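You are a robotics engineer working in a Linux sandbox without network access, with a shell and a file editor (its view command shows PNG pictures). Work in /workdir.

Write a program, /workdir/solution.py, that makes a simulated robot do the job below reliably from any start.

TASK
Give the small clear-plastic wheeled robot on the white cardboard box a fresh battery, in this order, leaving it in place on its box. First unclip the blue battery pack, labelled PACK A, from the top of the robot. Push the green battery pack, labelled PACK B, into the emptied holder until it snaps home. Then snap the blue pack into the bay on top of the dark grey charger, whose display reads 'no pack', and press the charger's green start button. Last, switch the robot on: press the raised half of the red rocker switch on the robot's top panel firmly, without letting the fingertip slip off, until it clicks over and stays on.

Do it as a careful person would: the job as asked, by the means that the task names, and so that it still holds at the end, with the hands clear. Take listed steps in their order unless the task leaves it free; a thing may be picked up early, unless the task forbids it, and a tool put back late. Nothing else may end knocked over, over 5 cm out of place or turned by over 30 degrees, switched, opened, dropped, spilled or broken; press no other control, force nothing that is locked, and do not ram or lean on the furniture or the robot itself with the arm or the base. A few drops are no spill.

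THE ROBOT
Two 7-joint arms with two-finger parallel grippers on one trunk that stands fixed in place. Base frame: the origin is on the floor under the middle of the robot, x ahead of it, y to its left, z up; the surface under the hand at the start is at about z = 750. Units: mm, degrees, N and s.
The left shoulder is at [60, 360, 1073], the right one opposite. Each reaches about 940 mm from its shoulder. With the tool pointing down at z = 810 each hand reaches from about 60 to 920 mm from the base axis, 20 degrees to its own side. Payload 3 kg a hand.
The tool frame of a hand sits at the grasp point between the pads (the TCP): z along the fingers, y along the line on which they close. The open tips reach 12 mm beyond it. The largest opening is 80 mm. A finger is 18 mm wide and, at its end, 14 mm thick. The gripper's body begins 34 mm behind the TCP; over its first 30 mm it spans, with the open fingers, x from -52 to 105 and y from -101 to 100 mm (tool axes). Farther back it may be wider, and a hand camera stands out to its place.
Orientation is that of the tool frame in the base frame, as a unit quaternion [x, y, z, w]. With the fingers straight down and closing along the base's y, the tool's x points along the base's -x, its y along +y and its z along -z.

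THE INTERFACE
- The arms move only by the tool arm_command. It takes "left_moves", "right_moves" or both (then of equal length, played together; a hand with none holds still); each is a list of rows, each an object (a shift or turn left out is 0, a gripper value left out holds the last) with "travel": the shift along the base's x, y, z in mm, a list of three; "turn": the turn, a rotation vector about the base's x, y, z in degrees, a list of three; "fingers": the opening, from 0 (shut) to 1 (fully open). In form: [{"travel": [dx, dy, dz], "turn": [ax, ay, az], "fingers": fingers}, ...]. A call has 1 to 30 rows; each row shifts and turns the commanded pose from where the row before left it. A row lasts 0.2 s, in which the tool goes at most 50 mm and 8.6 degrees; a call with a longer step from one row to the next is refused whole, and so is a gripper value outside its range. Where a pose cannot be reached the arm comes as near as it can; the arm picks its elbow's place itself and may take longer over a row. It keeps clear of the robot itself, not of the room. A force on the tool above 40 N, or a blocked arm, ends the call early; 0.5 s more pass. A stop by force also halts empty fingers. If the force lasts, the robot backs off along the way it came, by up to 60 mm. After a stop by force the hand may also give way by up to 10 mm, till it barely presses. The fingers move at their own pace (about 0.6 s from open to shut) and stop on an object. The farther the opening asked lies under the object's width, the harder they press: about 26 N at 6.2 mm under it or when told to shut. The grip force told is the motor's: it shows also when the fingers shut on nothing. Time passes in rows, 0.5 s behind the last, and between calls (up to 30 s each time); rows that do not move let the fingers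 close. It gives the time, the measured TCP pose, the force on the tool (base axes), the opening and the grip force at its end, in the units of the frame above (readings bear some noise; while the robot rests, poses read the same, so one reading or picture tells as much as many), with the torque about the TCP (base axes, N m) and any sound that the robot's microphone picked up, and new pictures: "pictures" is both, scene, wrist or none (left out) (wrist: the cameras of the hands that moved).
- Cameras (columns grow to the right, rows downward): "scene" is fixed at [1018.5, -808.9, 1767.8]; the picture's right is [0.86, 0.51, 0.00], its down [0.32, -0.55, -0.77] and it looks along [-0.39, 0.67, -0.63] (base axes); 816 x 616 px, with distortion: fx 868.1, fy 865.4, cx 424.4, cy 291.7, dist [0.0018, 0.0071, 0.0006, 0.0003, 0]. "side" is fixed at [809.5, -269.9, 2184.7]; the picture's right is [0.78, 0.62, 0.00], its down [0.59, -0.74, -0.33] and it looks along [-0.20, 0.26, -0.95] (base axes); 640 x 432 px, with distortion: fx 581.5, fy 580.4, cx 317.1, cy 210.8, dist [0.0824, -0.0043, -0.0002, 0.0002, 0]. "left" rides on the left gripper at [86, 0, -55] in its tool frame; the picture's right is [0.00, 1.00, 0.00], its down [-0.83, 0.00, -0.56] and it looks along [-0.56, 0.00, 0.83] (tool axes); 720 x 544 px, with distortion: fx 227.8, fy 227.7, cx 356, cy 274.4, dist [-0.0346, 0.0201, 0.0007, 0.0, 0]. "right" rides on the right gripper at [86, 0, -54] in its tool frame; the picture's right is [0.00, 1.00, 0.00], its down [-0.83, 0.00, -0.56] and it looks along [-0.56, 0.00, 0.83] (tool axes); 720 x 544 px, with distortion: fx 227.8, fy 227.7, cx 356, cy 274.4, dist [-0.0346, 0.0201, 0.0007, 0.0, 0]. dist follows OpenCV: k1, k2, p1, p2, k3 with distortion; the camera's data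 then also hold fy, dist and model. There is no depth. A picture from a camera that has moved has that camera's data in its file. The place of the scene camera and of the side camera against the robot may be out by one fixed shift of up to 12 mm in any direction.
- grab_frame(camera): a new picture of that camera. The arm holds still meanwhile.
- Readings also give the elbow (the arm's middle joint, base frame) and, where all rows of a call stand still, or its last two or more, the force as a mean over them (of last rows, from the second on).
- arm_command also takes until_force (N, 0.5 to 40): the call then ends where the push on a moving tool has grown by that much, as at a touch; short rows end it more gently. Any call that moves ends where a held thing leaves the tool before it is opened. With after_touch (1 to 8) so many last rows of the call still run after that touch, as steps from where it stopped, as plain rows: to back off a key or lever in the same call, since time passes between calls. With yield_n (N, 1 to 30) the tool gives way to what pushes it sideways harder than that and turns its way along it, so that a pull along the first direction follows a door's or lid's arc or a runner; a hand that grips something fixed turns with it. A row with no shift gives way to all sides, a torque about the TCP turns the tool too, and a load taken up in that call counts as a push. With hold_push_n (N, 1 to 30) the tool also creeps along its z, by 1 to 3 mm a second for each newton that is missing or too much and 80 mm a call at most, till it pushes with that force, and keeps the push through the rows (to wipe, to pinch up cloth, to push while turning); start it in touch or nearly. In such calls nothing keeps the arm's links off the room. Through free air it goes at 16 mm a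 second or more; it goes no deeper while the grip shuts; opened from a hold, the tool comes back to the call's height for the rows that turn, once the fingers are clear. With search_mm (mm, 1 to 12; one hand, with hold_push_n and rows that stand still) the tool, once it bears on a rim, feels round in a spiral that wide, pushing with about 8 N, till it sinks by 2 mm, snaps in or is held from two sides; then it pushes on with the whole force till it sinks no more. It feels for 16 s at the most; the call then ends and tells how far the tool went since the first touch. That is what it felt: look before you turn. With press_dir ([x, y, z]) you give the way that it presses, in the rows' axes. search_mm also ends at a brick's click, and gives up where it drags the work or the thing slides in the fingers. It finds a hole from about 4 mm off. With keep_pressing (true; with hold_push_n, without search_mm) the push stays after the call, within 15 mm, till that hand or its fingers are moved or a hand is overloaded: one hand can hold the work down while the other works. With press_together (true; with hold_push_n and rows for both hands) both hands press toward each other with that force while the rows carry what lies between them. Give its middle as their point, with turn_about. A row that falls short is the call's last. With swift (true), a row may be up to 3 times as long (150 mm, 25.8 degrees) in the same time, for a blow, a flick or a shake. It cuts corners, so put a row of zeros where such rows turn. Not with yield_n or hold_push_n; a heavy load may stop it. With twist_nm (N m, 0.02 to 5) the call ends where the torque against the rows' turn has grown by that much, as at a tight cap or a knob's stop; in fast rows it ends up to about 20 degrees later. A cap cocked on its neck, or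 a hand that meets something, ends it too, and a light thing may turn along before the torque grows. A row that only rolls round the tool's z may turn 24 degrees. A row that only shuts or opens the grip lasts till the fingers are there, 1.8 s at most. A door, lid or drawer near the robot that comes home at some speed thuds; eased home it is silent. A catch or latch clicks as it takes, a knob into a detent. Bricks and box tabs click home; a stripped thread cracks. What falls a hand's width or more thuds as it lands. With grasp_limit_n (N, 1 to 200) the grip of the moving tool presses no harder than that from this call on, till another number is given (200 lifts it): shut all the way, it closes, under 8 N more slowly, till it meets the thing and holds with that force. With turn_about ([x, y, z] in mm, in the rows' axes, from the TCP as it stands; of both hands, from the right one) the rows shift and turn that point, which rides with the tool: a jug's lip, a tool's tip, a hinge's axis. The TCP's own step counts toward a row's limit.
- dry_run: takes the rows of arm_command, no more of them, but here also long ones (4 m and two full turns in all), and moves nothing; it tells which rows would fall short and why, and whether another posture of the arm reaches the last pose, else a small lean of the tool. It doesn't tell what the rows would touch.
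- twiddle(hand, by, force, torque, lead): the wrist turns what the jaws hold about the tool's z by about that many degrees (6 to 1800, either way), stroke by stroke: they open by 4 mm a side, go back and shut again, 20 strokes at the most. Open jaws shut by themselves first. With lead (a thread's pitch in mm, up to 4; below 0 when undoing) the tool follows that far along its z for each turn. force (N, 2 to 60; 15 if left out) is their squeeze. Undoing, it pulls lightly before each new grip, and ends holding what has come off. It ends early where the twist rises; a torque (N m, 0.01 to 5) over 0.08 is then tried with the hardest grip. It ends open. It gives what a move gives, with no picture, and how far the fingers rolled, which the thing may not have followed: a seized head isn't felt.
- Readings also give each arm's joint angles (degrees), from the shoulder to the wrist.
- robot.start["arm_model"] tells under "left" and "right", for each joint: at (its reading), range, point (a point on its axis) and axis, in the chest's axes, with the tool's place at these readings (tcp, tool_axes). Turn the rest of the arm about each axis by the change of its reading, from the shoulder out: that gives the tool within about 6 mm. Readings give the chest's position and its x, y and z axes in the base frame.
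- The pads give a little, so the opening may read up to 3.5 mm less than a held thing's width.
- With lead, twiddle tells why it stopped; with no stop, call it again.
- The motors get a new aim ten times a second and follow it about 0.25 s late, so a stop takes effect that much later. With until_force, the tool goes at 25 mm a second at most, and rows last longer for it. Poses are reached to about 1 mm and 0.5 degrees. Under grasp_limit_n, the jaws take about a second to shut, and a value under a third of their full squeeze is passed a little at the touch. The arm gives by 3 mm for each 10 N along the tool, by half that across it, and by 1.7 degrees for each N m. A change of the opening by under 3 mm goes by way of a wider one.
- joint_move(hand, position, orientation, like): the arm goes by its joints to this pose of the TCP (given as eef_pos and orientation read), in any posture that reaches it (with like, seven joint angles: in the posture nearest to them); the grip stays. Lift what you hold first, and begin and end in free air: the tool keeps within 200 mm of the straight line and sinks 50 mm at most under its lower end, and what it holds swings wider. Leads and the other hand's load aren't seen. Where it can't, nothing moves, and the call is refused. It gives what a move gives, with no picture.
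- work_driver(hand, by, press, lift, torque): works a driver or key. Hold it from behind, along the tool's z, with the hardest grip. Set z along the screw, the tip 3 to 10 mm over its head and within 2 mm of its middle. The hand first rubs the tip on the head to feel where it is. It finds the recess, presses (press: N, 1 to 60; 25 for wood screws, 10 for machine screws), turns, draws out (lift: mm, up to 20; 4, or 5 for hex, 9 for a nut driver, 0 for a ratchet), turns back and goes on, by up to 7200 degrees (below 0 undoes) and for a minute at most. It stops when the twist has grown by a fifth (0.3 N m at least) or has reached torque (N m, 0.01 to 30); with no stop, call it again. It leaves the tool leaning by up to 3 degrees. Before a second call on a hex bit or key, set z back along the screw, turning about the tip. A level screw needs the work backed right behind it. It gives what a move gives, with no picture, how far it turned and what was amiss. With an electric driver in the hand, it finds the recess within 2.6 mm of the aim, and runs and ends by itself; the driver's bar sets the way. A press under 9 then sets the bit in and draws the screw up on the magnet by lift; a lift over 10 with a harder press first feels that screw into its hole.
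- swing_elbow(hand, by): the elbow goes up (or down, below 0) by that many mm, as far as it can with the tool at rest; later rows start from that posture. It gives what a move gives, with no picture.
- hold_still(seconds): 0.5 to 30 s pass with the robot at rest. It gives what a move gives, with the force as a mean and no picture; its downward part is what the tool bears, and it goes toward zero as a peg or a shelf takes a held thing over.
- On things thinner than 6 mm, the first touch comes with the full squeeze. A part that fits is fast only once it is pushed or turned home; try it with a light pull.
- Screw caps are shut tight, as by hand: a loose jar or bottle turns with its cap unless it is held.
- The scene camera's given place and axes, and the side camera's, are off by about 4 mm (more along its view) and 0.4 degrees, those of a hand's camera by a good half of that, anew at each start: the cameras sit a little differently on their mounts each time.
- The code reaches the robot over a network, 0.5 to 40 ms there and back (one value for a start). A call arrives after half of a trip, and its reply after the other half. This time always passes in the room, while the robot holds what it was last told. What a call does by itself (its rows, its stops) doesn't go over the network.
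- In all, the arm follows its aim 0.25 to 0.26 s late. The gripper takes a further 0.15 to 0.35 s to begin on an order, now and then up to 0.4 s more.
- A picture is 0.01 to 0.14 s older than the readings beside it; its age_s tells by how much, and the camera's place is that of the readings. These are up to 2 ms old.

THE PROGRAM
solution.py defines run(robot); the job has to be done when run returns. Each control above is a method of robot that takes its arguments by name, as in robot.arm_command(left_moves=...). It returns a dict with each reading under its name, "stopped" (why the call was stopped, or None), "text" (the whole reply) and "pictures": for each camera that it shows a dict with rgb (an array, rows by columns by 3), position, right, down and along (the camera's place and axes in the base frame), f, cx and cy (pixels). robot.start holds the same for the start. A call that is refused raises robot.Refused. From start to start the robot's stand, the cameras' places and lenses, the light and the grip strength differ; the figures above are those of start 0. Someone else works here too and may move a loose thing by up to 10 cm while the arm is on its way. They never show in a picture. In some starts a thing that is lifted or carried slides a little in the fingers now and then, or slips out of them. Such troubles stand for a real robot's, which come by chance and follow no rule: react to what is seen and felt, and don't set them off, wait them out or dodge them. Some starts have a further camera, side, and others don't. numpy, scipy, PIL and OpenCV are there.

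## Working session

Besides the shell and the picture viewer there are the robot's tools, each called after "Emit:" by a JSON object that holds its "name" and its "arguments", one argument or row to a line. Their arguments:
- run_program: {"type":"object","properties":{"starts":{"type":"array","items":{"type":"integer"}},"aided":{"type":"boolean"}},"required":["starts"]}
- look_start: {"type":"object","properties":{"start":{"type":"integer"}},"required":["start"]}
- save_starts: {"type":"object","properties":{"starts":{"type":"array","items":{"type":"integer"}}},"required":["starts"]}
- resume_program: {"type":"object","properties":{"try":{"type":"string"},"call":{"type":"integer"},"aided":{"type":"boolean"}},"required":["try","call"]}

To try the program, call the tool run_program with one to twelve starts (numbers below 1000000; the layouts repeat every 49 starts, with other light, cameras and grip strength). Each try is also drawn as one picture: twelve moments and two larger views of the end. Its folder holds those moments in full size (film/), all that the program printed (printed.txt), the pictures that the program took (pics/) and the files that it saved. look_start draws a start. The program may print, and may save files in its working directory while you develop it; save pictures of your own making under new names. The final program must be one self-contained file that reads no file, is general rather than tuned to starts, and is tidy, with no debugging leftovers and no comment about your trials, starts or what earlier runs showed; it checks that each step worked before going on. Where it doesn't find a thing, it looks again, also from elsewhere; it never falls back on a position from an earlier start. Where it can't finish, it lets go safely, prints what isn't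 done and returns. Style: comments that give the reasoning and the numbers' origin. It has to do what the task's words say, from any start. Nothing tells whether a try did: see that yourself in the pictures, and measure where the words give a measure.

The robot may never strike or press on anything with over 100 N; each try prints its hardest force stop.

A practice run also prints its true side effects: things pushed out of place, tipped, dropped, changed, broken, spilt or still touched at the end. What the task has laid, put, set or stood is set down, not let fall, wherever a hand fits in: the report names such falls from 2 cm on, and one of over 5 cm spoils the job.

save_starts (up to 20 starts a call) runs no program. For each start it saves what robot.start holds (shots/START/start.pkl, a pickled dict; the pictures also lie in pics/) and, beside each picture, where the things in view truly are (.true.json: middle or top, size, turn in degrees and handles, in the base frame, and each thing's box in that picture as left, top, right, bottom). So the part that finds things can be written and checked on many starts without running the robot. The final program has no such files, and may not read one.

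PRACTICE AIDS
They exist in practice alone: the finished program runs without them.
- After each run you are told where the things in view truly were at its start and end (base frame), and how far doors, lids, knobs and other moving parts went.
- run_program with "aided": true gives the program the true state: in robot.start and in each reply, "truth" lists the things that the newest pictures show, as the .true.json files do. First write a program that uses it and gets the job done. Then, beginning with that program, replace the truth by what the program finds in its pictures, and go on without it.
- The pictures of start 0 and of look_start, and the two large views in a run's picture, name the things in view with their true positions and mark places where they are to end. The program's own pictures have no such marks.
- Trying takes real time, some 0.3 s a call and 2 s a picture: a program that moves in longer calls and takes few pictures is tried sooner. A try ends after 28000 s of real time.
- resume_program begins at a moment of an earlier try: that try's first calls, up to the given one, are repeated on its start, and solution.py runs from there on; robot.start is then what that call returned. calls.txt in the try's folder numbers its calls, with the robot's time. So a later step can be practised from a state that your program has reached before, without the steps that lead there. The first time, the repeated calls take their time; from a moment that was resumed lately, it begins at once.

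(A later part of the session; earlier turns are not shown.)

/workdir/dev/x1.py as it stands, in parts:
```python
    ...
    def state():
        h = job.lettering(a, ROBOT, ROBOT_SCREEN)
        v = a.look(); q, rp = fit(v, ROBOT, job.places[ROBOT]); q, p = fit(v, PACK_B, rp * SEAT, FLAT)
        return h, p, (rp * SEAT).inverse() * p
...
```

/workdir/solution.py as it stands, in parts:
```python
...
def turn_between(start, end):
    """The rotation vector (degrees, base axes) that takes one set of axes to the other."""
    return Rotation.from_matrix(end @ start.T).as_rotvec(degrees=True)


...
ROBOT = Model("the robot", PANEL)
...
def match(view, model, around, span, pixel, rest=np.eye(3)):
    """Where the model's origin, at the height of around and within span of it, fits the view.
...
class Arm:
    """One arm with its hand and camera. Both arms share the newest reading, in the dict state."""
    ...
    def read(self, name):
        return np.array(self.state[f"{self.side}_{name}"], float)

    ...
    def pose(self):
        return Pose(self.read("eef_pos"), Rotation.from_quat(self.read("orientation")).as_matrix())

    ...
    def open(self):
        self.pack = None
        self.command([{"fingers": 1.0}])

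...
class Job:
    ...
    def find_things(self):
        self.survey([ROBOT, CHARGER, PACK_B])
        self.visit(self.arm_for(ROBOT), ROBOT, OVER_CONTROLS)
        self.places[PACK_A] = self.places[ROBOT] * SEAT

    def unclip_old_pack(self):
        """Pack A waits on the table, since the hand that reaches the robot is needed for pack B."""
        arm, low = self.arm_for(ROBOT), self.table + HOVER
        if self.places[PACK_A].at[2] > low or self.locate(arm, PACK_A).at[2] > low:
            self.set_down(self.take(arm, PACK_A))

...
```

```bash
cd /workdir && sed -n 830,1214p solution.py
```

```text
    def approach(self, model, stance):
        """Goes to stance(the thing's pose), an (arm, tool pose), until the thing is seen to be there.

        It may have been moved by 100 mm, so each look searches 140 mm round its last place.
        """
        doubted = []
        for attempt in range(ATTEMPTS):
            guess = self.places[model]
            arm, target = stance(guess)
            self.go(arm, target)
            view = self.look(arm)
            quality, pose = self.measure(view, model, guess.at, 140, [guess])
            if not convincing(quality, pose, guess):
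                doubted += [guess.at] if attempt else []
                self.survey([model], doubted)
                continue
            self.places[model] = pose
            if gap(pose, guess)[0] < 15 and (gap(pose, guess)[1] < 10 or pose.tilt > 10):
                return view
        raise Trouble(f"{model.name} does not show clearly")

    def visit(self, arm, station, stance):
        """Approaches a tool pose given in the station's frame."""
        return self.approach(station, lambda pose: (arm, pose * stance))

    def locate(self, arm, pack):
        """Approaches a pack from above, if possible as this arm would take it."""
        def stance(pose):
            for hand, heading in itertools.product((arm, self.other(arm)), (pose.heading * (pose.tilt < 15), 0)):
                target = self.over(Pose(pose.at, turn(Z, heading)) * GRIP)
                if hand.reaches(target):
                    return hand, target
            raise Trouble(f"{pack.name} is out of reach")

        self.approach(pack, stance)
        return self.places[pack]

    def free_spots(self, pack):
        """Places on the bare table that both hands reach, the roomy ones between robot and charger first."""
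        between = (self.places[ROBOT].at + self.places[CHARGER].at) / 2
        plane, pixel = Pose((560, between[1], self.table)), 4.0
        bare = False
        for view in self.overviews:
            rgb, seen = view.rectify(plane, 320, 320, pixel)
            grey = np.linalg.norm(features(rgb)[..., 1:], axis=-1) < 0.35
            bare = bare | seen & grey & (rgb.mean(-1) > 0.72)  # as bright as the table, be it in shadow
        room = pixel * cv2.distanceTransform(np.pad(bare, 1).astype(np.uint8), cv2.DIST_L2, 5)[1:-1, 1:-1]
        rows, columns = np.indices(room.shape)
        spots = plane(pixel * np.stack([columns - columns.mean(), rows - rows.mean(), 0 * rows], -1))

        def distance(place):
            return np.linalg.norm((spots - place)[..., :2], axis=-1)

        # The hand is 200 mm wide, and the robot's clear plates and white box look like the table.
        others = [self.places[model].at for model in (PACK_A, PACK_B) if model is not pack] + self.blocked
        for place, keep in [(self.middle(ROBOT), 230), (self.middle(CHARGER), 170), *((at, 130) for at in others)]:
            room[distance(place) < keep] = 0
        # 45 mm is half the pack's diagonal and a little; over 100 mm, half the hand, more room is no gain.
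        worth = np.where(room > 45, np.minimum(room, 100) - 0.15 * distance(between), -np.inf)
        while np.isfinite(worth.max()):
            spot = spots[np.unravel_index(np.argmax(worth), worth.shape)]
            worth[distance(spot) < 40] = -np.inf
            if all(arm.reaches(GRIP.shifted(spot + 100 * X)) for arm in self.arms):  # even if someone moves it
                yield spot

    # ------------------------------------------------------------------------ handling packs

    def tightness(self, tool, pack):
        """For the open hand at this pose: 0 if it is clear, 1 if it may pass between the robot's wheels, else 2."""
        for model in CHARGER, PACK_B if pack is PACK_A else PACK_A:
            middle, half = model.body[:2]
            if np.all(np.abs((self.places[model].inverse() * tool)(FINGERS) - middle) < half + 3, axis=1).any():
                return 2
        hand = tool(HAND)
        low = hand[hand[:, 2] < self.places[ROBOT].at[2]]
        return sum(np.any(self.from_robot(low) < radius) for radius in (ROBOT_RADIUS, PLATE_RADIUS))

    def grasps(self, arm, pack):
        """Ways to take a pack, the best first: (arm, tool pose, the pack's pose and width once gripped).

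        Of those with room, the best is that after which the pack lies best; for a pack label up, the plain grip.
        """
        place = self.places[pack]
        ways = [((-1,), arm, place * GRIP, place, 2 * PACK_HALF[1])] if place.tilt < 15 else []
        hands, level_axes = (arm, self.other(arm)), np.argsort(np.abs(place.axes[2]))[:2]
        for skew, hand, axis, sign, lean in itertools.product(SKEWS, hands, level_axes, (1, -1), LEANS):
            if skew and axis == 1:  # lengthwise it only just fits between the fingers
                continue
            pose = Pose(place.at, turn(Z, skew) @ place.axes)
            across = sign * pose.axes[:, axis]
            up = unit(Z - across[2] * across)
            frame = Pose(pose.at, np.c_[np.cross(across, up), across, up])
            tool = frame * Pose((0, 0, half_height(frame.axes.T @ pose.axes) - 3), hand_axes(lean))
            rank = abs(skew), landing(tool.inverse() * pose)[0], LEANS.index(lean)
            ways.append((rank, hand, tool, pose, 2 * PACK_HALF[axis]))
        for _, hand, tool, pose, width in sorted(ways, key=lambda way: (self.tightness(way[2], pack), way[0])):
            barred = self.tightness(tool, pack) == 2 or any(close_to(tool, at, 12, 10) for at in self.failed_grasps)
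            if not barred and hand.reaches(tool) and hand.reaches(self.over(tool)):
                yield hand, tool, pose, width

    def lower(self, arm, target, force):
        """Down to target, feeling its way. Tells whether it got there."""
        if arm.feel(target.at + 14 * Z - arm.pose.at, force, step=5.0):
            return False
        arm.settle(target.shifted(14 * Z))
        arm.feel(-14 * Z, force, step=3.0)
        return arm.pose.at[2] < target.at[2] + 3

    def take(self, arm, pack):
        """Takes the pack from where it lies, with this arm if it can. Returns the arm that has it."""
        self.locate(arm, pack)
        way = next(self.grasps(arm, pack), None)
        if way is None:
            self.failed_grasps = []
            raise Trouble(f"neither hand can get at {pack.name}")
        hand, tool, pose, width = way
        self.failed_grasps.append(tool)  # until the hand has got there
        self.go(hand, self.over(tool))
        hand.follow([hand.pose, self.over(tool)])
        if not self.lower(hand, tool, force=5.0):
            raise Trouble(f"the hand has met something on the way to {pack.name}")
        self.failed_grasps.pop()
        hand.shut()
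        hand.pack, hand.grip, hand.width = pack, hand.pose.inverse() * pose, width
        if not hand.holds():
            hand.open()
            raise Trouble(f"the fingers have missed {pack.name}")
        hand.rise(24, step=3.0)  # slowly: a holder lets go at about 10 N
        hand.rise(HOVER - 24)
        self.look(hand)
        return hand

    def set_down(self, arm):
        """Lays the held pack on a free place, turned as nearly as the wrist allows like the holders."""
        pack, lean = arm.pack, landing(arm.grip)[1]
        spots = list(itertools.islice(self.free_spots(pack), 1 if self.plain_grip(arm) else 12))
        attitude = Pose(axes=hand_axes(lean) @ arm.grip.axes)
        for heading, spot in itertools.product((0, 40, -40, 90, -90, attitude.heading), spots):
            axes = turn(Z, heading - attitude.heading) @ attitude.axes
            place = Pose(spot + half_height(axes) * Z, axes)
            target = place * arm.grip.inverse()
            if arm.reaches(target) and arm.reaches(self.over(target)):
                break
        else:
            raise Trouble(f"there is no free place for {pack.name}")
        self.go(arm, self.over(target))
        self.look(arm)

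        def height():
            pose = arm.pose * arm.grip
            return pose.at[2] - half_height(pose.axes) - self.table

        touched = (arm.feel((8 - height()) * Z, force=4.0, step=5.0)
                   or arm.feel((self.table - arm.pose.at[2]) * Z, force=3.0))
        if not touched or height() > 15:
            self.blocked.append(spot)
            raise Trouble(f"{pack.name} has not come down on the table")
        self.release(arm, place)

    def release(self, arm, place):
        self.places[arm.pack] = place
        arm.open()
        arm.rise(HOVER)

    @staticmethod
    def plain_grip(arm):
        """Whether the pack sits in the fingers so nearly as planned that the hand can make up for the rest."""
        return arm.grip_seen and close_to(arm.grip, GRIP.inverse(), 5, 7)

    def fetch(self, arm, pack):
        """Gets the pack into this arm's plain grip; one that lies badly is first moved, turned or rolled."""
        for _ in range(ATTEMPTS):
            hand = self.take(arm, pack)
            if hand is arm and self.plain_grip(arm):
                return
            self.set_down(hand)
        raise Trouble(f"{pack.name} can't be brought into a good grip")

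    @staticmethod
    def centre(arm, target):
        """Lowers the held pack between the tabs to 3 mm over its seat, until it is within 1 mm of the middle.

        A catch takes only within about 2 mm, and each move of the hand ends up to 1 mm off its aim.
        """
        height = TAB_HEIGHT + 4
        for _ in range(2 * ATTEMPTS):
            arm.settle(target.shifted(height * Z))
            arm.feel((3 - height) * Z, force=5.0)
            miss = arm.pose.at - target.at
            if miss[2] < TAB_HEIGHT - 3 and np.hypot(*miss[:2]) < 1:
                return True
            height = max(miss[2], 4) + 4
        return False

    def push_in(self, arm, station):
        """Pushes the held pack into the station's holder, up to three times if it does not snap, and lets go."""
        pushes = 0
        for _ in range(ATTEMPTS):
            self.visit(arm, station, BEFORE_SEAT)
            guess = self.places[station]
            # Holder and pack are measured in one close picture, so that the camera's errors cancel.
            arm.follow([arm.pose, guess * NEAR_SEAT])
            quality, pose = fit(self.look(arm), CLOSE_UP[station], guess, FLAT)
            if not self.plain_grip(arm):
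                raise Trouble(f"{arm.pack.name} has slid in the fingers")
            if quality < SURE or not close_to(pose, guess, 5, 3):
                continue
            self.places[station] = pose
            target = pose * SEAT * arm.grip.inverse()
            arm.follow([arm.pose, target.shifted(20 * Z)])
            if self.centre(arm, target):
                arm.feel(-22 * Z, force=18.0)  # over the catch, which takes about 10 N, and firmly home
                pushes += 1
                if self.snapped() or pushes == 3:
                    self.release(arm, pose * SEAT)
                    return
            arm.rise(20)
        raise Trouble(f"{arm.pack.name} does not go into {station.name}")

    def poise(self, arm, point, heading, lean=LEAN):
        """Brings the shut fingertips 5 mm over a point. A leaning tip touches with its rear edge."""
        tip = np.array([-9.0 if lean else 0.0, 0.0, 12.0])
        target = Pose(point, turn(Z, heading) @ hand_axes(lean)) * Pose(-tip)
        self.go(arm, self.over(target))
        arm.shut()
        arm.settle(target.shifted(5 * Z))

    @staticmethod
    def withdraw(arm):
        """Straight up, so that the fingertip slides on nothing."""
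        arm.rise(HOVER)
        arm.open()

    def sits(self, arm, pack, seat):
        """Whether the pack is seen to lie on its seat; one that rides on a tab is 9 degrees aslant."""
        self.go(arm, self.over(seat * GRIP))
        quality, pose = fit(self.look(arm), pack, seat)
        return convincing(quality, pose, seat) and close_to(pose, seat, 6, 6)

    def snapped(self):
        """A catch snaps as it takes and pops as it lets go."""
        return [sound for sound in self.state["sounds"] if sound in ("snap", "pop")][-1:] == ["snap"]

    def press_home(self, arm, seat):
        """A push on top with the fingertips. Fingers that hold the pack may land on the tabs before it is home."""
        self.poise(arm, seat((PACK_HALF + 4) * Z), seat.heading)
        arm.feel(-28 * Z, force=20.0, step=1.5)
        self.withdraw(arm)

    def install(self, pack, station):
        arm = self.arm_for(station)
        self.fetch(arm, pack)
        self.state["sounds"] = []
        self.push_in(arm, station)
        seat = self.places[station] * SEAT
        if not self.sits(arm, pack, seat):
            raise Trouble(f"{pack.name} does not lie straight in {station.name}")
        self.press_home(arm, seat)
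        if not self.snapped() or not self.sits(arm, pack, seat):
            raise Trouble(f"{pack.name} has not snapped home in {station.name}")

    def lettering(self, arm, station, screen):
        """The height in mm of what is lit on a station's display."""
        view = self.visit(arm, station, OVER_CONTROLS)
        low, high = screen.min(0), screen.max(0)
        rgb, _ = view.rectify(self.places[station] * Pose((low + high) / 2), *((high - low)[:2] / 2 - 1), 0.25)
        lit = (rgb[..., 1] > 0.7) & (rgb[..., 1] > 1.1 * rgb[..., 0])
        return 0.25 * np.sum(lit.mean(0) > 0.1)

    # ------------------------------------------------------------------------ the steps

    def find_things(self):
        self.survey([ROBOT, CHARGER, PACK_B])
        self.visit(self.arm_for(ROBOT), ROBOT, OVER_CONTROLS)
        self.places[PACK_A] = self.places[ROBOT] * SEAT

    def unclip_old_pack(self):
        """Pack A waits on the table, since the hand that reaches the robot is needed for pack B."""
        arm, low = self.arm_for(ROBOT), self.table + HOVER
        if self.places[PACK_A].at[2] > low or self.locate(arm, PACK_A).at[2] > low:
            self.set_down(self.take(arm, PACK_A))

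    def fit_fresh_pack(self):
        self.install(PACK_B, ROBOT)

    def fit_old_pack(self):
        self.install(PACK_A, CHARGER)

    def start_charger(self):
        """The button toggles, so the display decides: "85 % +" is set a sixth smaller than "80 %"."""
        arm = self.arm_for(CHARGER)
        height = self.lettering(arm, CHARGER, CHARGER_SCREEN)
        self.idle_lettering = max(self.idle_lettering, height)
        if height >= 0.92 * self.idle_lettering:
            # A light touch, then a steady push that just takes the button down; it clicks at 1.5 N.
            # A stop at a force, or a hard push, makes the finger bounce, and each bounce switches.
            self.poise(arm, self.places[CHARGER](START_BUTTON), self.places[CHARGER].heading, lean=0.0)
            arm.feel(-9 * Z, force=1.0, step=0.5)
            arm.command([{"travel": [0, 0, 0]}] * 8, hold_push_n=3.3)
            self.withdraw(arm)
            height = self.lettering(arm, CHARGER, CHARGER_SCREEN)
        if not 0 < height < 0.92 * self.idle_lettering:
            raise Trouble("the charger's display does not show charging")

    def switch_on(self):
        arm = self.arm_for(ROBOT)
        self.visit(arm, ROBOT, OVER_CONTROLS)
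        self.poise(arm, self.places[ROBOT](ROCKER_RAISED_HALF), self.places[ROBOT].heading)
        arm.feel(-24 * Z, force=10.0, step=1.0)  # it clicks over at about 3 N
        self.withdraw(arm)
        if self.lettering(arm, ROBOT, ROBOT_SCREEN) < 3:  # half of what the lit display shows
            self.press_home(arm, self.places[ROBOT] * SEAT)  # the pack may be just off its contacts
            raise Trouble("the robot's display has stayed dark")

    def clear_away(self):
        for arm in self.arms:
            self.park(arm)

    # ------------------------------------------------------------------------ after trouble

    def unwind(self, arm):
        """After many turns a wrist can be against its stops. High up, the arm is free to take a fresh posture."""
        with contextlib.suppress(Shortfall):
            self.park(arm)
        if arm.pose.at[2] > self.table + HEIGHT[ROBOT] + 2 * HOVER:
            arm.swing_home()
        arm.cramped = False

    def free_hands(self):
        """Notes where a lost pack was last, lays down one that is held, and opens the fingers."""
        for arm in self.arms:
            if arm.pack and not arm.holds():
                self.places[arm.pack] = Pose((arm.pose * arm.grip).at)
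                arm.pack = None
            if arm.cramped:
                self.unwind(arm)
            if arm.pack:
                self.set_down(arm)
            if arm.read("grip_width") < 75:
                arm.rise(20)
                arm.open()

    def attempt(self, step):
        """Tries a step several times, but not on after a second knock: the way is then really barred."""
        knocks = 0
        for _ in range(ATTEMPTS):
            try:
                self.free_hands()
                step()
                return True
            except (Trouble, self.robot.Refused) as trouble:
                print(f"Trouble: {trouble}.")
                knocks += isinstance(trouble, Knock)
                if knocks == 2:
                    break
        return False

    def let_go(self):
        """The last resort: a pack that is still held is lowered where it is, until it rests."""
        for arm in self.arms:
            if arm.holds():
                arm.pack = None
                if arm.feel((self.table - arm.pose.at[2]) * Z, force=4.0, step=4.0):
                    arm.open()
        self.attempt(self.clear_away)


def run(robot):
    job = Job(robot)
    steps = [(job.find_things, "finding the robot, the charger and pack B"),
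             (job.unclip_old_pack, "unclipping pack A"),
             (job.fit_fresh_pack, "snapping pack B into the robot"),
             (job.fit_old_pack, "snapping pack A into the charger"),
             (job.start_charger, "starting the charger"),
             (job.switch_on, "switching the robot on"),
             (job.clear_away, "taking the hands clear")]
    while steps and job.attempt(steps[0][0]):
        steps.pop(0)
    if steps:
        if not job.attempt(job.clear_away):
            job.let_go()
        print("Not done: " + "; ".join(name for _, name in steps) + ".")
    else:
        print("Done: pack B is in the robot, pack A is charging and the robot is on.")
```

```bash
cd /workdir && ls runs | tail -14; d=$(ls -d runs/050*43 2>/dev/null); echo $d; cat $d/printed.txt; head -40 $d/calls.txt | cut -c1-260
```

```text
049_start23
049_start25
050_start123457
050_start246813
050_start41
050_start42
050_start43
050_start44
050_start45
050_start5150
050_start60606
050_start700001
050_start818183
050_start999999
runs/050_start43
Trouble: the left hand has fallen short.
Done: pack B is in the robot, pack A is charging and the robot is on.
1 6.0 s arm_command
2 11.9 s arm_command
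3 12.6 s arm_command
4 23.7 s arm_command
5 24.4 s arm_command
6 26.2 s dry_run
7 27.4 s arm_command
8 28.1 s arm_command
9 29.7 s dry_run
10 29.8 s dry_run
11 30.5 s arm_command
12 33.0 s arm_command
13 33.8 s arm_command
14 34.5 s arm_command
15 35.2 s arm_command
16 36.0 s arm_command
17 36.7 s arm_command
18 40.6 s arm_command
19 41.8 s joint_move
20 41.8 s dry_run
21 45.3 s arm_command
22 46.1 s arm_command
23 47.6 s dry_run
24 47.6 s dry_run
25 47.6 s dry_run
26 47.7 s dry_run
27 47.7 s dry_run
28 47.8 s dry_run
29 47.8 s dry_run
30 47.8 s dry_run
31 47.9 s dry_run
32 47.9 s dry_run
33 47.9 s dry_run
34 48.0 s dry_run
35 48.0 s dry_run
36 48.0 s dry_run
37 48.1 s dry_run
38 48.1 s dry_run
39 48.1 s dry_run
40 48.2 s dry_run
```

```bash
cd /workdir && cat dev/mkx.sh dev/mk.sh dev/final.sh dev/mkf.sh; cat dev/x6.py; cat dev/p9_debug.py | head -120; ls runs/050_start43 runs/050_start43/*/ | head -80
```

```text
# usage: mkx.sh exp.py  -> solution.py with an experiment as run()
cd /workdir/dev; python - "$1" <<'P'
import sys,pickle
am=pickle.load(open('/workdir/shots/0/start.pkl','rb'))['arm_model']
s=''.join(open(f).read() for f in ['p1_geom.py','p2_models.py','p3_vision.py','p4_arm.py','p5_job.py'])
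s+='\nAM=%r\n'%am+open(sys.argv[1]).read()+open('p9_debug.py').read()
open('../solution.py','w').write(s)
P
cd /workdir/dev; cat p1_geom.py p2_models.py p3_vision.py > seeing.py; cat p1_geom.py p2_models.py p3_vision.py p4_arm.py p5_job.py p9_debug.py > ../solution.py; cp ../solution.py sol.py; python -c "import sol"
# builds the clean solution.py (no notes, no debug wrapper)
cd /workdir/dev; (cat p0_doc.py; echo; cat p1_geom.py; echo; cat p2_models.py; echo; cat p3_vision.py; echo; cat p4_arm.py; echo; cat p5_job.py) | grep -v '^ *note(' | python -c "
import sys,re
s=sys.stdin.read()
s=re.sub(r'\n{4,}','\n\n\n',s)
s=re.sub(r'\n+(# -{20,} )',r'\n\n\n\1',s)
open('/workdir/solution.py','w').write(s.rstrip()+'\n')"
python -c "import ast;ast.parse(open('/workdir/solution.py').read())"
# usage: mkf.sh "['drop1','drop2']" seed
cd /workdir/dev; sed "s/%KINDS%/$1/; s/%SEED%/${2:-0}/" x2.py > /tmp/x2.py; sh mk.sh; sh mkx.sh /tmp/x2.py
_job_run = run
def run(robot):
    if 'arm_model' not in robot.start: robot.start['arm_model']=AM
    find0=Job.find_things
    def find(self):
        find0(self)
        self.survey([PACK_A])
    Job.find_things=find
    un0=Job.unwind
    def un(self,arm):
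        print('unwind', arm.side, arm.read('joint angles')); un0(self,arm); print('->', arm.read('joint angles'))
    Job.unwind=un
    _job_run(robot)


def note(*items):
    out = []
    for item in items:
        if isinstance(item, Pose):
            out.append("%s r%s" % (np.round(item.at, 1).tolist(), np.round(turn_between(np.eye(3), item.axes), 1).tolist()))
        elif isinstance(item, (float, np.floating)):
            out.append("%.2f" % item)
        else:
            out.append(str(item))
    LOG.append(" ".join(out))


LOG = []
_run = run


def run(robot):
    class Spy:
        start, Refused = robot.start, robot.Refused
        count = 0

        def __getattr__(self, name):
            def call(**kw):
                reply = getattr(robot, name)(**kw)
                Spy.count += 1
                extra = [l for l in reply["text"].splitlines() if l.startswith("heard")]
                if reply.get("stopped") and "as much as was asked" not in reply["stopped"]:
                    extra.append(reply["stopped"])
                if reply.get("pictures"):
                    extra.append("pic")
                    for cam, pic in reply["pictures"].items():
                        if cam + "_eef_pos" in reply:
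                            META.append(dict(call=Spy.count, cam=cam, pos=reply[cam + "_eef_pos"], quat=reply[cam + "_orientation"], w=reply[cam + "_grip_width"], truth=reply.get("truth"), pic={k: v for k, v in pic.items() if k != "rgb"}))
                if extra:
                    LOG.append("  #%d t%s %s" % (Spy.count, reply.get("time"), extra))
                return reply
            return call

    META = []
    import builtins, pickle, traceback
    global print
    print = lambda *a: (LOG.append(" ".join(map(str, a))), builtins.print(*a))
    try:
        _run(Spy())
    except Exception:
        print(traceback.format_exc()[-900:])
    open("log.txt", "w").write("\n".join(LOG) + "\n")
    pickle.dump(META, open("meta.pkl", "wb"))
runs/050_start43:
calls.txt
film
film.png
pics
printed.txt
solution.py

runs/050_start43/film/:
00_0s.png
01_24s.png
02_41s.png
03_58s.png
04_76s.png
05_93s.png
06_112s.png
07_135s.png
08_159s.png
09_191s.png
10_225s.png
11_267s.png

runs/050_start43/pics/:
000_left.json
000_left.png
000_right.json
000_right.png
000_scene.json
000_scene.png
000_side.json
000_side.png
005_left.json
005_left.png
008_left.json
008_left.png
011_left.json
011_left.png
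028_left.json
028_left.png
063_left.json
063_left.png
106_left.json
106_left.png
115_left.json
115_left.png
132_left.json
132_left.png
135_left.json
135_left.png
137_left.json
137_left.png
157_left.json
157_left.png
170_left.json
170_left.png
175_right.json
175_right.png
190_right.json
190_right.png
192_right.json
192_right.png
195_right.json
195_right.png
227_right.json
227_right.png
240_right.json
240_right.png
242_right.json
242_right.png
255_right.json
255_right.png
259_left.json
259_left.png
271_left.json
271_left.png
```

```bash
cd /workdir && cat > dev/x7.py <<'E'
_job_run = run
def run(robot):
    import time
    cmd0 = Arm.command
    def cmd(self, rows, **o):
        p0 = self.pose
        r = cmd0(self, rows, **o)
        tot = np.sum([row.get('travel',[0,0,0]) for row in rows],0); trn = np.sum([row.get('turn',[0,0,0]) for row in rows],0)
        print('cmd', self.side, len(rows), 'ask', np.round(tot,1), np.round(trn,1), 'went', np.round(self.pose.at-p0.at,1), np.round(turn_between(p0.axes,self.pose.axes),1), 'at', np.round(self.pose.at,1), 'j', self.read('joint angles'), r)
        print('    ', [l for l in self.state['text'].splitlines() if not re.match(r'(left|right|chest|time)', l)][:4])
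        return r
    Arm.command = cmd
    job = Job(robot)
    job.find_things()
    print(robot.start['arm_model']['left']['range'])
    print('robot', job.places[ROBOT].at, job.places[ROBOT].heading)
    try:
        job.unclip_old_pack()
    except Trouble as t:
        print('T', t)
E
sh dev/mk.sh; sh dev/mkx.sh x7.py; python -c "import ast;ast.parse(open('solution.py').read())"
```

```text
(no output)
```

Emit:
{"name": "run_program", "arguments": {
  "starts": [43]
}}

```text
start 43: the program ran to its end; ended at 61 s after 41 calls; force stops 0; side effects: none; picture: runs/051_start43/film.png
truly, at the start (base frame, mm): wheeled chassis middle [831.0, 288.0, 857.0], turned -90.0 degrees; pack charger middle [612.0, -200.0, 774.0], turned -90.0 degrees; charger start button middle [583.0, -239.0, 785.0], slid to -0.0 (shut 0.0, open 2.0); chassis power switch middle [808.0, 316.0, 924.0], turned to -12.0 degrees (shut -12.0, open 12.0); orange ball middle [575.0, 280.0, 785.0], turned -90.0 degrees; roller button middle [804.0, 296.0, 922.0], slid to -0.0 (shut 0.0, open 2.0); kick button middle [804.0, 276.0, 922.0], slid to -0.0 (shut 0.0, open 2.0); speed dial middle [807.0, 250.0, 928.0], turned to 0.0 degrees (shut 0.0, open 270.0); parts dish middle [575.0, 280.0, 767.0], turned -90.0 degrees; zero button middle [836.0, 312.0, 922.0], slid to -0.0 (shut 0.0, open 2.0); wheel brush middle [570.0, 175.0, 767.0], turned -10.0 degrees; blue spare wheel middle [560.0, 415.0, 758.0], turned -90.0 degrees; wooden gear middle [758.0, 331.0, 837.0], turned to 0.0 degrees (shut 0.0, open 360.0)
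truly, at the end (base frame, mm): wheeled chassis middle [831.0, 288.0, 857.0], turned -90.0 degrees; pack charger middle [612.0, -200.0, 774.0], turned -90.0 degrees; charger start button middle [583.0, -239.0, 785.0], slid to -0.0 (shut 0.0, open 2.0); chassis power switch middle [808.0, 316.0, 924.0], turned to -12.0 degrees (shut -12.0, open 12.0); battery pack middle [443.0, 101.0, 763.0], turned -90.0 degrees; wheel brush middle [570.0, 175.0, 767.0], turned -10.0 degrees; red spare wheel middle [590.0, 90.0, 758.0], turned -90.0 degrees; spare battery pack middle [575.0, -65.0, 763.0], turned -66.0 degrees; orange ball middle [575.0, 280.0, 785.0], turned -90.0 degrees; parts dish middle [575.0, 280.0, 767.0], turned -90.0 degrees; wood offcut middle [703.0, 60.0, 751.0], turned -50.0 degrees; hex key middle [680.0, -20.0, 752.0], turned -85.0 degrees; wood offcut middle [681.0, -103.0, 751.0], turned -90.0 degrees; blue spare wheel middle [560.0, 415.0, 758.0], turned -90.0 degrees; second spoked wheel middle [788.0, 194.0, 806.0], turned to 0.0 degrees (shut 0.0, open 360.0); dribbler roller middle [760.0, 280.0, 828.0], turned to 0.0 degrees (shut 0.0, open 360.0)
truly, parts that move: charger start button slides from 0 (shut) to 2 (open) mm: -0 at the start, -0 to -0 on the way, -0 at the end; chassis power switch turns from -12 (shut) to 12 (open) degrees: -12 at the start, -12 to -12 on the way, -12 at the end; roller button slides from 0 (shut) to 2 (open) mm: -0 at the start, -0 to -0 on the way, -0 at the end; kick button slides from 0 (shut) to 2 (open) mm: -0 at the start, -0 to -0 on the way, -0 at the end; speed dial turns from 0 (shut) to 270 (open) degrees: 0 at the start, 0 to 0 on the way, 0 at the end; zero button slides from 0 (shut) to 2 (open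) mm: -0 at the start, -0 to -0 on the way, -0 at the end; wooden gear turns from 0 (shut) to 360 (open) degrees: 0 at the start, 0 to 0 on the way, -0 at the end; soldering switch turns from -12 (shut) to 12 (open) degrees: -12 at the start, -12 to -12 on the way, -12 at the end
  44.1  -10.2   79.1    7.2   31.7 -177.2] None
     []
cmd left 1 ask [-0.6  0.5  1.1] [ 0.2 -0.1 -0.2] went [-0.8  0.7  1.3] [ 0.  -0.1 -0.1] at [870.2 282.  960.3] j [  13.5   43.8  -10.1   79.4    7.2   31.6 -177.3] None
     []
cmd left 5 ask [  0.   0. -14.] [0. 0. 0.] went [  0.2   0.1 -14.4] [-0.   0.1 -0. ] at [870.4 282.1 945.9] j [  13.3   45.    -9.8   79.5    7.1   30.3 -177.3] None
     []
cmd left 1 ask [0 0 0] [0 0 0] went [ 0.1 -0.1  0.1] [ 0.2 -0.4  0.1] at [870.5 282.  946. ] j [  13.6   44.9  -10.1   79.7    6.8   29.9 -177. ] None
     []
cmd left 9 ask [ 0.  0. 24.] [0. 0. 0.] went [-0.9  1.3 24.7] [0. 0. 0.] at [869.6 283.3 970.7] j [  13.4   42.7  -10.    79.7    6.2   32.  -176.8] None
     ['heard: pop']
cmd left 3 ask [ 0.  0. 36.] [0. 0. 0.] went [ 0.4  0.  36.1] [0. 0. 0.] at [ 870.   283.3 1006.8] j [  14.7   40.5  -11.9   78.2    7.3   35.9 -177.4] None
     []
cmd left 1 ask [0 0 0] [0 0 0] went [-0.1 -0.2 -0.2] [0. 0. 0.] at [ 869.9  283.1 1006.6] j [  14.7   40.5  -11.9   78.2    7.3   35.9 -177.4] None
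     []
cmd left 18 ask [-433.6 -182.3 -166.5] [-0.1  0.2  0.1] went [-435.3 -184.9 -166. ] [-0.2  0.4 -0.3] at [434.6  98.2 840.6] j [ 96.5  23.9 -63.  153.1 -43.7  -7.5 -96.2] None
     []
cmd left 1 ask [0 0 0] [0 0 0] went [-0.3 -0.9 -0.2] [0. 0. 0.] at [434.3  97.3 840.4] j [ 96.7  23.9 -63.  153.1 -43.6  -7.4 -96. ] None
     []
cmd left 11 ask [  0.    0.  -52.8] [0. 0. 0.] went [  2.2   1.7 -53.5] [0. 0. 0.] at [436.5  99.  786.9] j [ 89.7  37.2 -54.6 150.  -40.5 -17.4 -92.5] None
     []
cmd left 1 ask [ 2.2  1.7 -0.7] [0. 0. 0.] went [0.9 2.  0. ] [0. 0. 0.] at [437.4 101.  786.9] j [ 89.4  37.4 -54.7 150.1 -40.6 -17.7 -92.6] None
     []
cmd left 19 ask [  0.    0.  -36.8] [0. 0. 0.] went [ 0.6  0.  -7.1] [ 0.1 -0.   0. ] at [438.  101.  779.8] j [ 88.9  39.1 -53.9 149.5 -40.1 -18.7 -92.3] stopped in row 6 (left hand): the force on the tool changed by as much as was asked; the commanded pose now lies on the row's line, as far along as the tool got
     ["stopped in row 6 (left hand): the force on the tool changed by as much as was asked; the commanded pose now lies on the row's line, as far along as the tool got"]
cmd left 1 ask [0 0 0] [0 0 0] went [0.4 0.2 0. ] [0. 0. 0.] at [438.4 101.2 779.8] j [ 88.8  39.1 -53.9 149.5 -40.1 -18.8 -92.3] None
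     []
cmd left 5 ask [ 0.  0. 60.] [0. 0. 0.] went [-1.9 -0.5 61.2] [ 0.  -0.  -0.1] at [436.5 100.7 841. ] j [ 96.2  23.8 -63.3 153.  -44.7  -7.6 -95.8] None
     []
```

```bash
cd /workdir && cat > dev/x8.py <<'E'
def run(robot):
    s = robot.start
    print(s['left_eef_pos'], s['left_orientation'], s['left_joint angles'], s['left_ft_force'])
    print(s['text'][:300])
    print(AM['left']['range'])
E
sh dev/mkx.sh x8.py; head -c 2500 runs/051_start43/printed.txt
```

```text
cmd right 27 ask [ -98.8 -230.2 -132.6] [-40.1 -26.  173.9] went [ -99.6 -229.6 -132.1] [  40.7    0.4 -175.2] at [ 449.2 -413.5 1120.5] j [  27.5  -52.   -34.6  157.   -36.3   46.6 -161.8] None
     []
cmd left 27 ask [ 123.7 -111.1  -16.7] [  40.1  -26.  -173.9] went [ 123.9 -111.3  -16.4] [-40.8   0.  175.1] at [ 600.2  199.8 1170.3] j [  30.   -12.8  -11.3  126.   -15.5   42.5 -152.6] None
     []
cmd left 1 ask [0 0 0] [0 0 0] went [ 0.2  0.4 -0.3] [-0.1  0.  -0. ] at [ 600.4  200.2 1170. ] j [  30.   -12.8  -11.3  126.1  -15.6   42.4 -152.4] None
     []
cmd left 10 ask [ 213.6   80.7 -167. ] [ 0.1  0.2 -0.3] went [ 211.9   81.  -166.8] [0.1 0.7 0. ] at [ 812.3  281.2 1003.2] j [  16.2   29.9  -11.4   96.     4.9   29.3 -176.4] None
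     []
cmd left 1 ask [0 0 0] [0 0 0] went [-0.3 -0.3  0.2] [-0.  -0.1  0. ] at [ 812.   280.9 1003.4] j [  16.3   29.9  -11.4   96.1    4.9   29.2 -176.3] None
     []
[[-164.0, 164.0], [-99.0, 99.0], [-164.0, 164.0], [6.0, 174.0], [-164.0, 164.0], [-33.0, 179.0], [-209.0, 119.0]]
robot [874.32583427 281.51474224 917.11551864] -0.4182832977407197
cmd left 3 ask [58.3  0.6  2.7] [-0.1 -0.3 -0.2] went [59.9 -0.3  0.4] [-0.1 -0.5 -0.6] at [ 871.9  280.6 1003.8] j [  14.2   41.2  -11.2   77.3    7.5   36.3 -178.3] None
     []
cmd left 1 ask [0 0 0] [0 0 0] went [ 0.4  0.3 -0.1] [ 0.1 -0.2  0.1] at [ 872.3  280.9 1003.7] j [  14.2   41.2  -11.2   77.4    7.5   35.9 -178.3] None
     []
cmd left 1 ask [-1.9  0.9  2.4] [-0.   0.3  0.7] went [-2.8  1.   3.5] [0.1 0.8 1.1] at [ 869.5  281.9 1007.2] j [  14.7   40.7  -11.8   77.5    7.1   37.1 -177. ] None
     []
cmd left 10 ask [  0.9  -0.1 -47.1] [0. 0. 0.] went [  1.8  -0.1 -45. ] [-0.1 -0.1 -0.1] at [871.3 281.8 962.2] j [  13.9   44.1  -10.6   78.4    7.    32.7 -176.9] None
     []
cmd left 1 ask [ 0.9 -0.   2.1] [-0.1 -0.1 -0.1] went [1.4 0.  2. ] [-0.   0.1  0. ] at [872.7 281.8 964.2] j [  13.8   44.3  -10.6   77.8    7.    33.2 -176.9] None
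     []
cmd left 1 ask [-2.3  0.  -4.1] [-0.1 -0.5 -0.2] went [-2.  -0.3 -3.7] [-0.  -0.7 -0.5] at [870.7 281.5 960.5] j [  13.6   43.9  -10.2   79.4    7.1   31.2 -177.6] None
     []
cmd left 1 ask [-0.3  0.3 -0.4] [-0.1  0.2  0.3] went [ 0.3 -0.2 -1.5] [-0.2  0.4  0.4] at [871.  281.3 959. ] j [  13.6   44.1  -10.2   79.1    7.2   31.7 -177.2] None
     []
cmd left 1 ask [-0.6  0.5  1.1] [ 0.2 -0.1 -0.2] went [-0.8  0.7  1.3] [ 0.  -0.1 -0.1] at [870.2 282.  960.3] j [  13.5   43.8  -10.1   79.4    7.2   31.6 -177.3] None
     [
```

Emit:
{"name": "resume_program", "arguments": {
  "try": "050_start43",
  "call": 13
}}

```text
start 43: the program ran to its end; ended at 34 s after 0 calls; force stops 0; side effects: none; picture: runs/052_start43/film.png
truly, at the start (base frame, mm): wheeled chassis middle [831.0, 288.0, 857.0], turned -90.0 degrees; pack charger middle [612.0, -200.0, 774.0], turned -90.0 degrees; charger start button middle [583.0, -239.0, 785.0], slid to -0.0 (shut 0.0, open 2.0); chassis power switch middle [808.0, 316.0, 924.0], turned to -12.0 degrees (shut -12.0, open 12.0); orange ball middle [575.0, 280.0, 785.0], turned -90.0 degrees; roller button middle [804.0, 296.0, 922.0], slid to -0.0 (shut 0.0, open 2.0); kick button middle [804.0, 276.0, 922.0], slid to -0.0 (shut 0.0, open 2.0); speed dial middle [807.0, 250.0, 928.0], turned to 0.0 degrees (shut 0.0, open 270.0); parts dish middle [575.0, 280.0, 767.0], turned -90.0 degrees; zero button middle [836.0, 312.0, 922.0], slid to -0.0 (shut 0.0, open 2.0); wheel brush middle [570.0, 175.0, 767.0], turned -10.0 degrees; blue spare wheel middle [560.0, 415.0, 758.0], turned -90.0 degrees; wooden gear middle [758.0, 331.0, 837.0], turned to 0.0 degrees (shut 0.0, open 360.0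)
truly, at the end (base frame, mm): wheeled chassis middle [831.0, 288.0, 857.0], turned -90.0 degrees; pack charger middle [612.0, -200.0, 774.0], turned -90.0 degrees; charger start button middle [583.0, -239.0, 785.0], slid to -0.0 (shut 0.0, open 2.0); chassis power switch middle [808.0, 316.0, 924.0], turned to -12.0 degrees (shut -12.0, open 12.0); battery pack middle [874.0, 282.0, 930.0], turned -90.0 degrees; zero button middle [836.0, 312.0, 922.0], slid to -0.0 (shut 0.0, open 2.0); kick button middle [804.0, 276.0, 922.0], slid to -0.0 (shut 0.0, open 2.0); speed dial middle [807.0, 250.0, 928.0], turned to 0.0 degrees (shut 0.0, open 270.0); roller button middle [804.0, 296.0, 922.0], slid to -0.0 (shut 0.0, open 2.0); third spoked wheel middle [911.0, 334.0, 806.0], turned to 0.0 degrees (shut 0.0, open 360.0); fourth spoked wheel middle [910.0, 226.0, 806.0], turned to -0.0 degrees (shut 0.0, open 360.0); dribbler roller middle [760.0, 279.0, 828.0], turned to -0.0 degrees (shut 0.0, open 360.0); wooden gear middle [758.0, 331.0, 837.0], turned to 0.0 degrees (shut 0.0, open 360.0); kicker plate middle [774.0, 280.0, 802.0], slid to -0.0 (shut 0.0, open 12.0); mailer box lid middle [810.0, 281.0, 782.0], turned to -0.0 degrees (shut 0.0, open 170.0); second spoked wheel middle [788.0, 194.0, 806.0], turned to -0.0 degrees (shut 0.0, open 360.0)
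truly, parts that move: charger start button slides from 0 (shut) to 2 (open) mm: -0 at the start, -0 to -0 on the way, -0 at the end; chassis power switch turns from -12 (shut) to 12 (open) degrees: -12 at the start, -12 to -12 on the way, -12 at the end; roller button slides from 0 (shut) to 2 (open) mm: -0 at the start, -0 to -0 on the way, -0 at the end; kick button slides from 0 (shut) to 2 (open) mm: -0 at the start, -0 to -0 on the way, -0 at the end; speed dial turns from 0 (shut) to 270 (open) degrees: 0 at the start, 0 to 0 on the way, 0 at the end; zero button slides from 0 (shut) to 2 (open) mm: -0 at the start, -0 to -0 on the way, -0 at the end; wooden gear turns from 0 (shut) to 360 (open) degrees: 0 at the start, 0 to 0 on the way, 0 at the end; soldering switch turns from -12 (shut) to 12 (open) degrees: -12 at the start, -12 to -12 on the way, -12 at the end
[871.2, 281.6, 965.8] [0.974, -0.001, 0.226, 0.0] [13.6, 43.5, -10.2, 79.0, 6.9, 32.1, -177.3] [-0.1, 0.1, -0.9]
time: 33.6
left_eef_pos: [871.2, 281.6, 965.8]
left_orientation: [0.974, -0.001, 0.226, 0.0]
left_ft_force: [-0.1, 0.1, -0.9]
left_moment: [-0.02, 0.05, 0.03]
left_grip_width: 79.9
left_grip_force: 0.0
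left_joint angles: [13.6, 43.5, -10.2, 79.0, 6.9, 32.1, -177.3]
left_elbow: [331.1, 309.4, 1242.9]
[[-164.0, 164.0], [-99.0, 99.0], [-164.0, 164.0], [6.0, 174.0], [-164.0, 164.0], [-33.0, 179.0], [-209.0, 119.0]]
```

Emit:
{"name": "resume_program", "arguments": {
  "try": "050_start43",
  "call": 14
}}

```text
start 43: the program ran to its end; ended at 34 s after 0 calls; force stops 0; side effects: none; picture: runs/053_start43/film.png
truly, at the start (base frame, mm): wheeled chassis middle [831.0, 288.0, 857.0], turned -90.0 degrees; pack charger middle [612.0, -200.0, 774.0], turned -90.0 degrees; charger start button middle [583.0, -239.0, 785.0], slid to -0.0 (shut 0.0, open 2.0); chassis power switch middle [808.0, 316.0, 924.0], turned to -12.0 degrees (shut -12.0, open 12.0); orange ball middle [575.0, 280.0, 785.0], turned -90.0 degrees; roller button middle [804.0, 296.0, 922.0], slid to -0.0 (shut 0.0, open 2.0); kick button middle [804.0, 276.0, 922.0], slid to -0.0 (shut 0.0, open 2.0); speed dial middle [807.0, 250.0, 928.0], turned to 0.0 degrees (shut 0.0, open 270.0); parts dish middle [575.0, 280.0, 767.0], turned -90.0 degrees; zero button middle [836.0, 312.0, 922.0], slid to -0.0 (shut 0.0, open 2.0); wheel brush middle [570.0, 175.0, 767.0], turned -10.0 degrees; blue spare wheel middle [560.0, 415.0, 758.0], turned -90.0 degrees; wooden gear middle [758.0, 331.0, 837.0], turned to 0.0 degrees (shut 0.0, open 360.0)
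truly, at the end (base frame, mm): wheeled chassis middle [831.0, 288.0, 857.0], turned -90.0 degrees; pack charger middle [612.0, -200.0, 774.0], turned -90.0 degrees; charger start button middle [583.0, -239.0, 785.0], slid to -0.0 (shut 0.0, open 2.0); chassis power switch middle [808.0, 316.0, 924.0], turned to -12.0 degrees (shut -12.0, open 12.0); battery pack middle [874.0, 282.0, 930.0], turned -90.0 degrees; zero button middle [836.0, 312.0, 922.0], slid to -0.0 (shut 0.0, open 2.0); kick button middle [804.0, 276.0, 922.0], slid to -0.0 (shut 0.0, open 2.0); speed dial middle [807.0, 250.0, 928.0], turned to 0.0 degrees (shut 0.0, open 270.0); roller button middle [804.0, 296.0, 922.0], slid to -0.0 (shut 0.0, open 2.0); third spoked wheel middle [911.0, 334.0, 806.0], turned to 0.0 degrees (shut 0.0, open 360.0); fourth spoked wheel middle [910.0, 226.0, 806.0], turned to -0.0 degrees (shut 0.0, open 360.0); dribbler roller middle [760.0, 279.0, 828.0], turned to -0.0 degrees (shut 0.0, open 360.0); kicker plate middle [774.0, 280.0, 802.0], slid to -0.0 (shut 0.0, open 12.0); mailer box lid middle [810.0, 281.0, 782.0], turned to -0.0 degrees (shut 0.0, open 170.0); second spoked wheel middle [788.0, 194.0, 806.0], turned to -0.0 degrees (shut 0.0, open 360.0); mailer box middle [821.0, 281.0, 767.0], turned -90.0 degrees
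truly, parts that move: charger start button slides from 0 (shut) to 2 (open) mm: -0 at the start, -0 to -0 on the way, -0 at the end; chassis power switch turns from -12 (shut) to 12 (open) degrees: -12 at the start, -12 to -12 on the way, -12 at the end; roller button slides from 0 (shut) to 2 (open) mm: -0 at the start, -0 to -0 on the way, -0 at the end; kick button slides from 0 (shut) to 2 (open) mm: -0 at the start, -0 to -0 on the way, -0 at the end; speed dial turns from 0 (shut) to 270 (open) degrees: 0 at the start, 0 to 0 on the way, 0 at the end; zero button slides from 0 (shut) to 2 (open) mm: -0 at the start, -0 to -0 on the way, -0 at the end; wooden gear turns from 0 (shut) to 360 (open) degrees: 0 at the start, 0 to 0 on the way, 0 at the end; third spoked wheel turns from 0 (shut) to 360 (open) degrees: 0 at the start, 0 to 0 on the way, 0 at the end
[871.5, 280.8, 960.2] [0.974, -0.004, 0.226, 0.001] [13.3, 44.0, -9.8, 78.9, 6.9, 31.7, -177.7] [-0.4, -0.3, -0.9]
time: 34.3
left_eef_pos: [871.5, 280.8, 960.2]
left_orientation: [0.974, -0.004, 0.226, 0.001]
left_ft_force: [-0.4, -0.3, -0.9]
left_moment: [0.01, 0.03, 0.01]
left_grip_width: 79.9
left_grip_force: 0.0
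left_joint angles: [13.3, 44.0, -9.8, 78.9, 6.9, 31.7, -177.7]
left_elbow: [333.1, 310.4, 1240.9
[[-164.0, 164.0], [-99.0, 99.0], [-164.0, 164.0], [6.0, 174.0], [-164.0, 164.0], [-33.0, 179.0], [-209.0, 119.0]]
```

Emit:
{"name": "resume_program", "arguments": {
  "try": "050_start43",
  "call": 15
}}

```text
start 43: the program ran to its end; ended at 35 s after 0 calls; force stops 0; side effects: none; picture: runs/054_start43/film.png
truly, at the start (base frame, mm): wheeled chassis middle [831.0, 288.0, 857.0], turned -90.0 degrees; pack charger middle [612.0, -200.0, 774.0], turned -90.0 degrees; charger start button middle [583.0, -239.0, 785.0], slid to -0.0 (shut 0.0, open 2.0); chassis power switch middle [808.0, 316.0, 924.0], turned to -12.0 degrees (shut -12.0, open 12.0); orange ball middle [575.0, 280.0, 785.0], turned -90.0 degrees; roller button middle [804.0, 296.0, 922.0], slid to -0.0 (shut 0.0, open 2.0); kick button middle [804.0, 276.0, 922.0], slid to -0.0 (shut 0.0, open 2.0); speed dial middle [807.0, 250.0, 928.0], turned to 0.0 degrees (shut 0.0, open 270.0); parts dish middle [575.0, 280.0, 767.0], turned -90.0 degrees; zero button middle [836.0, 312.0, 922.0], slid to -0.0 (shut 0.0, open 2.0); wheel brush middle [570.0, 175.0, 767.0], turned -10.0 degrees; blue spare wheel middle [560.0, 415.0, 758.0], turned -90.0 degrees; wooden gear middle [758.0, 331.0, 837.0], turned to 0.0 degrees (shut 0.0, open 360.0)
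truly, at the end (base frame, mm): wheeled chassis middle [831.0, 288.0, 857.0], turned -90.0 degrees; pack charger middle [612.0, -200.0, 774.0], turned -90.0 degrees; charger start button middle [583.0, -239.0, 785.0], slid to -0.0 (shut 0.0, open 2.0); chassis power switch middle [808.0, 316.0, 924.0], turned to -12.0 degrees (shut -12.0, open 12.0); battery pack middle [874.0, 282.0, 930.0], turned -90.0 degrees; zero button middle [836.0, 312.0, 922.0], slid to -0.0 (shut 0.0, open 2.0); kick button middle [804.0, 276.0, 922.0], slid to -0.0 (shut 0.0, open 2.0); roller button middle [804.0, 296.0, 922.0], slid to -0.0 (shut 0.0, open 2.0); speed dial middle [807.0, 250.0, 928.0], turned to 0.0 degrees (shut 0.0, open 270.0); third spoked wheel middle [911.0, 334.0, 806.0], turned to 0.0 degrees (shut 0.0, open 360.0); fourth spoked wheel middle [910.0, 226.0, 806.0], turned to -0.0 degrees (shut 0.0, open 360.0); dribbler roller middle [760.0, 279.0, 828.0], turned to -0.0 degrees (shut 0.0, open 360.0); kicker plate middle [774.0, 280.0, 802.0], slid to -0.0 (shut 0.0, open 12.0); mailer box lid middle [810.0, 281.0, 782.0], turned to -0.0 degrees (shut 0.0, open 170.0); second spoked wheel middle [788.0, 194.0, 806.0], turned to -0.0 degrees (shut 0.0, open 360.0); mailer box middle [821.0, 281.0, 767.0], turned -90.0 degrees
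truly, parts that move: charger start button slides from 0 (shut) to 2 (open) mm: -0 at the start, -0 to -0 on the way, -0 at the end; chassis power switch turns from -12 (shut) to 12 (open) degrees: -12 at the start, -12 to -12 on the way, -12 at the end; roller button slides from 0 (shut) to 2 (open) mm: -0 at the start, -0 to -0 on the way, -0 at the end; kick button slides from 0 (shut) to 2 (open) mm: -0 at the start, -0 to -0 on the way, -0 at the end; speed dial turns from 0 (shut) to 270 (open) degrees: 0 at the start, 0 to 0 on the way, 0 at the end; zero button slides from 0 (shut) to 2 (open) mm: -0 at the start, -0 to -0 on the way, -0 at the end; wooden gear turns from 0 (shut) to 360 (open) degrees: 0 at the start, 0 to 0 on the way, 0 at the end; third spoked wheel turns from 0 (shut) to 360 (open) degrees: 0 at the start, 0 to 0 on the way, 0 at the end
[870.4, 282.2, 959.2] [0.974, -0.005, 0.226, 0.001] [13.2, 43.9, -9.7, 79.4, 6.9, 31.4, -178.0] [-0.2, 0.1, -0.8]
time: 35.0
left_eef_pos: [870.4, 282.2, 959.2]
left_orientation: [0.974, -0.005, 0.226, 0.001]
left_ft_force: [-0.2, 0.1, -0.8]
left_moment: [-0.02, 0.05, 0.03]
left_grip_width: 79.9
left_grip_force: 0.0
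left_joint angles: [13.2, 43.9, -9.7, 79.4, 6.9, 31.4, -178.0]
left_elbow: [332.1, 310.4, 1241.9
[[-164.0, 164.0], [-99.0, 99.0], [-164.0, 164.0], [6.0, 174.0], [-164.0, 164.0], [-33.0, 179.0], [-209.0, 119.0]]
```

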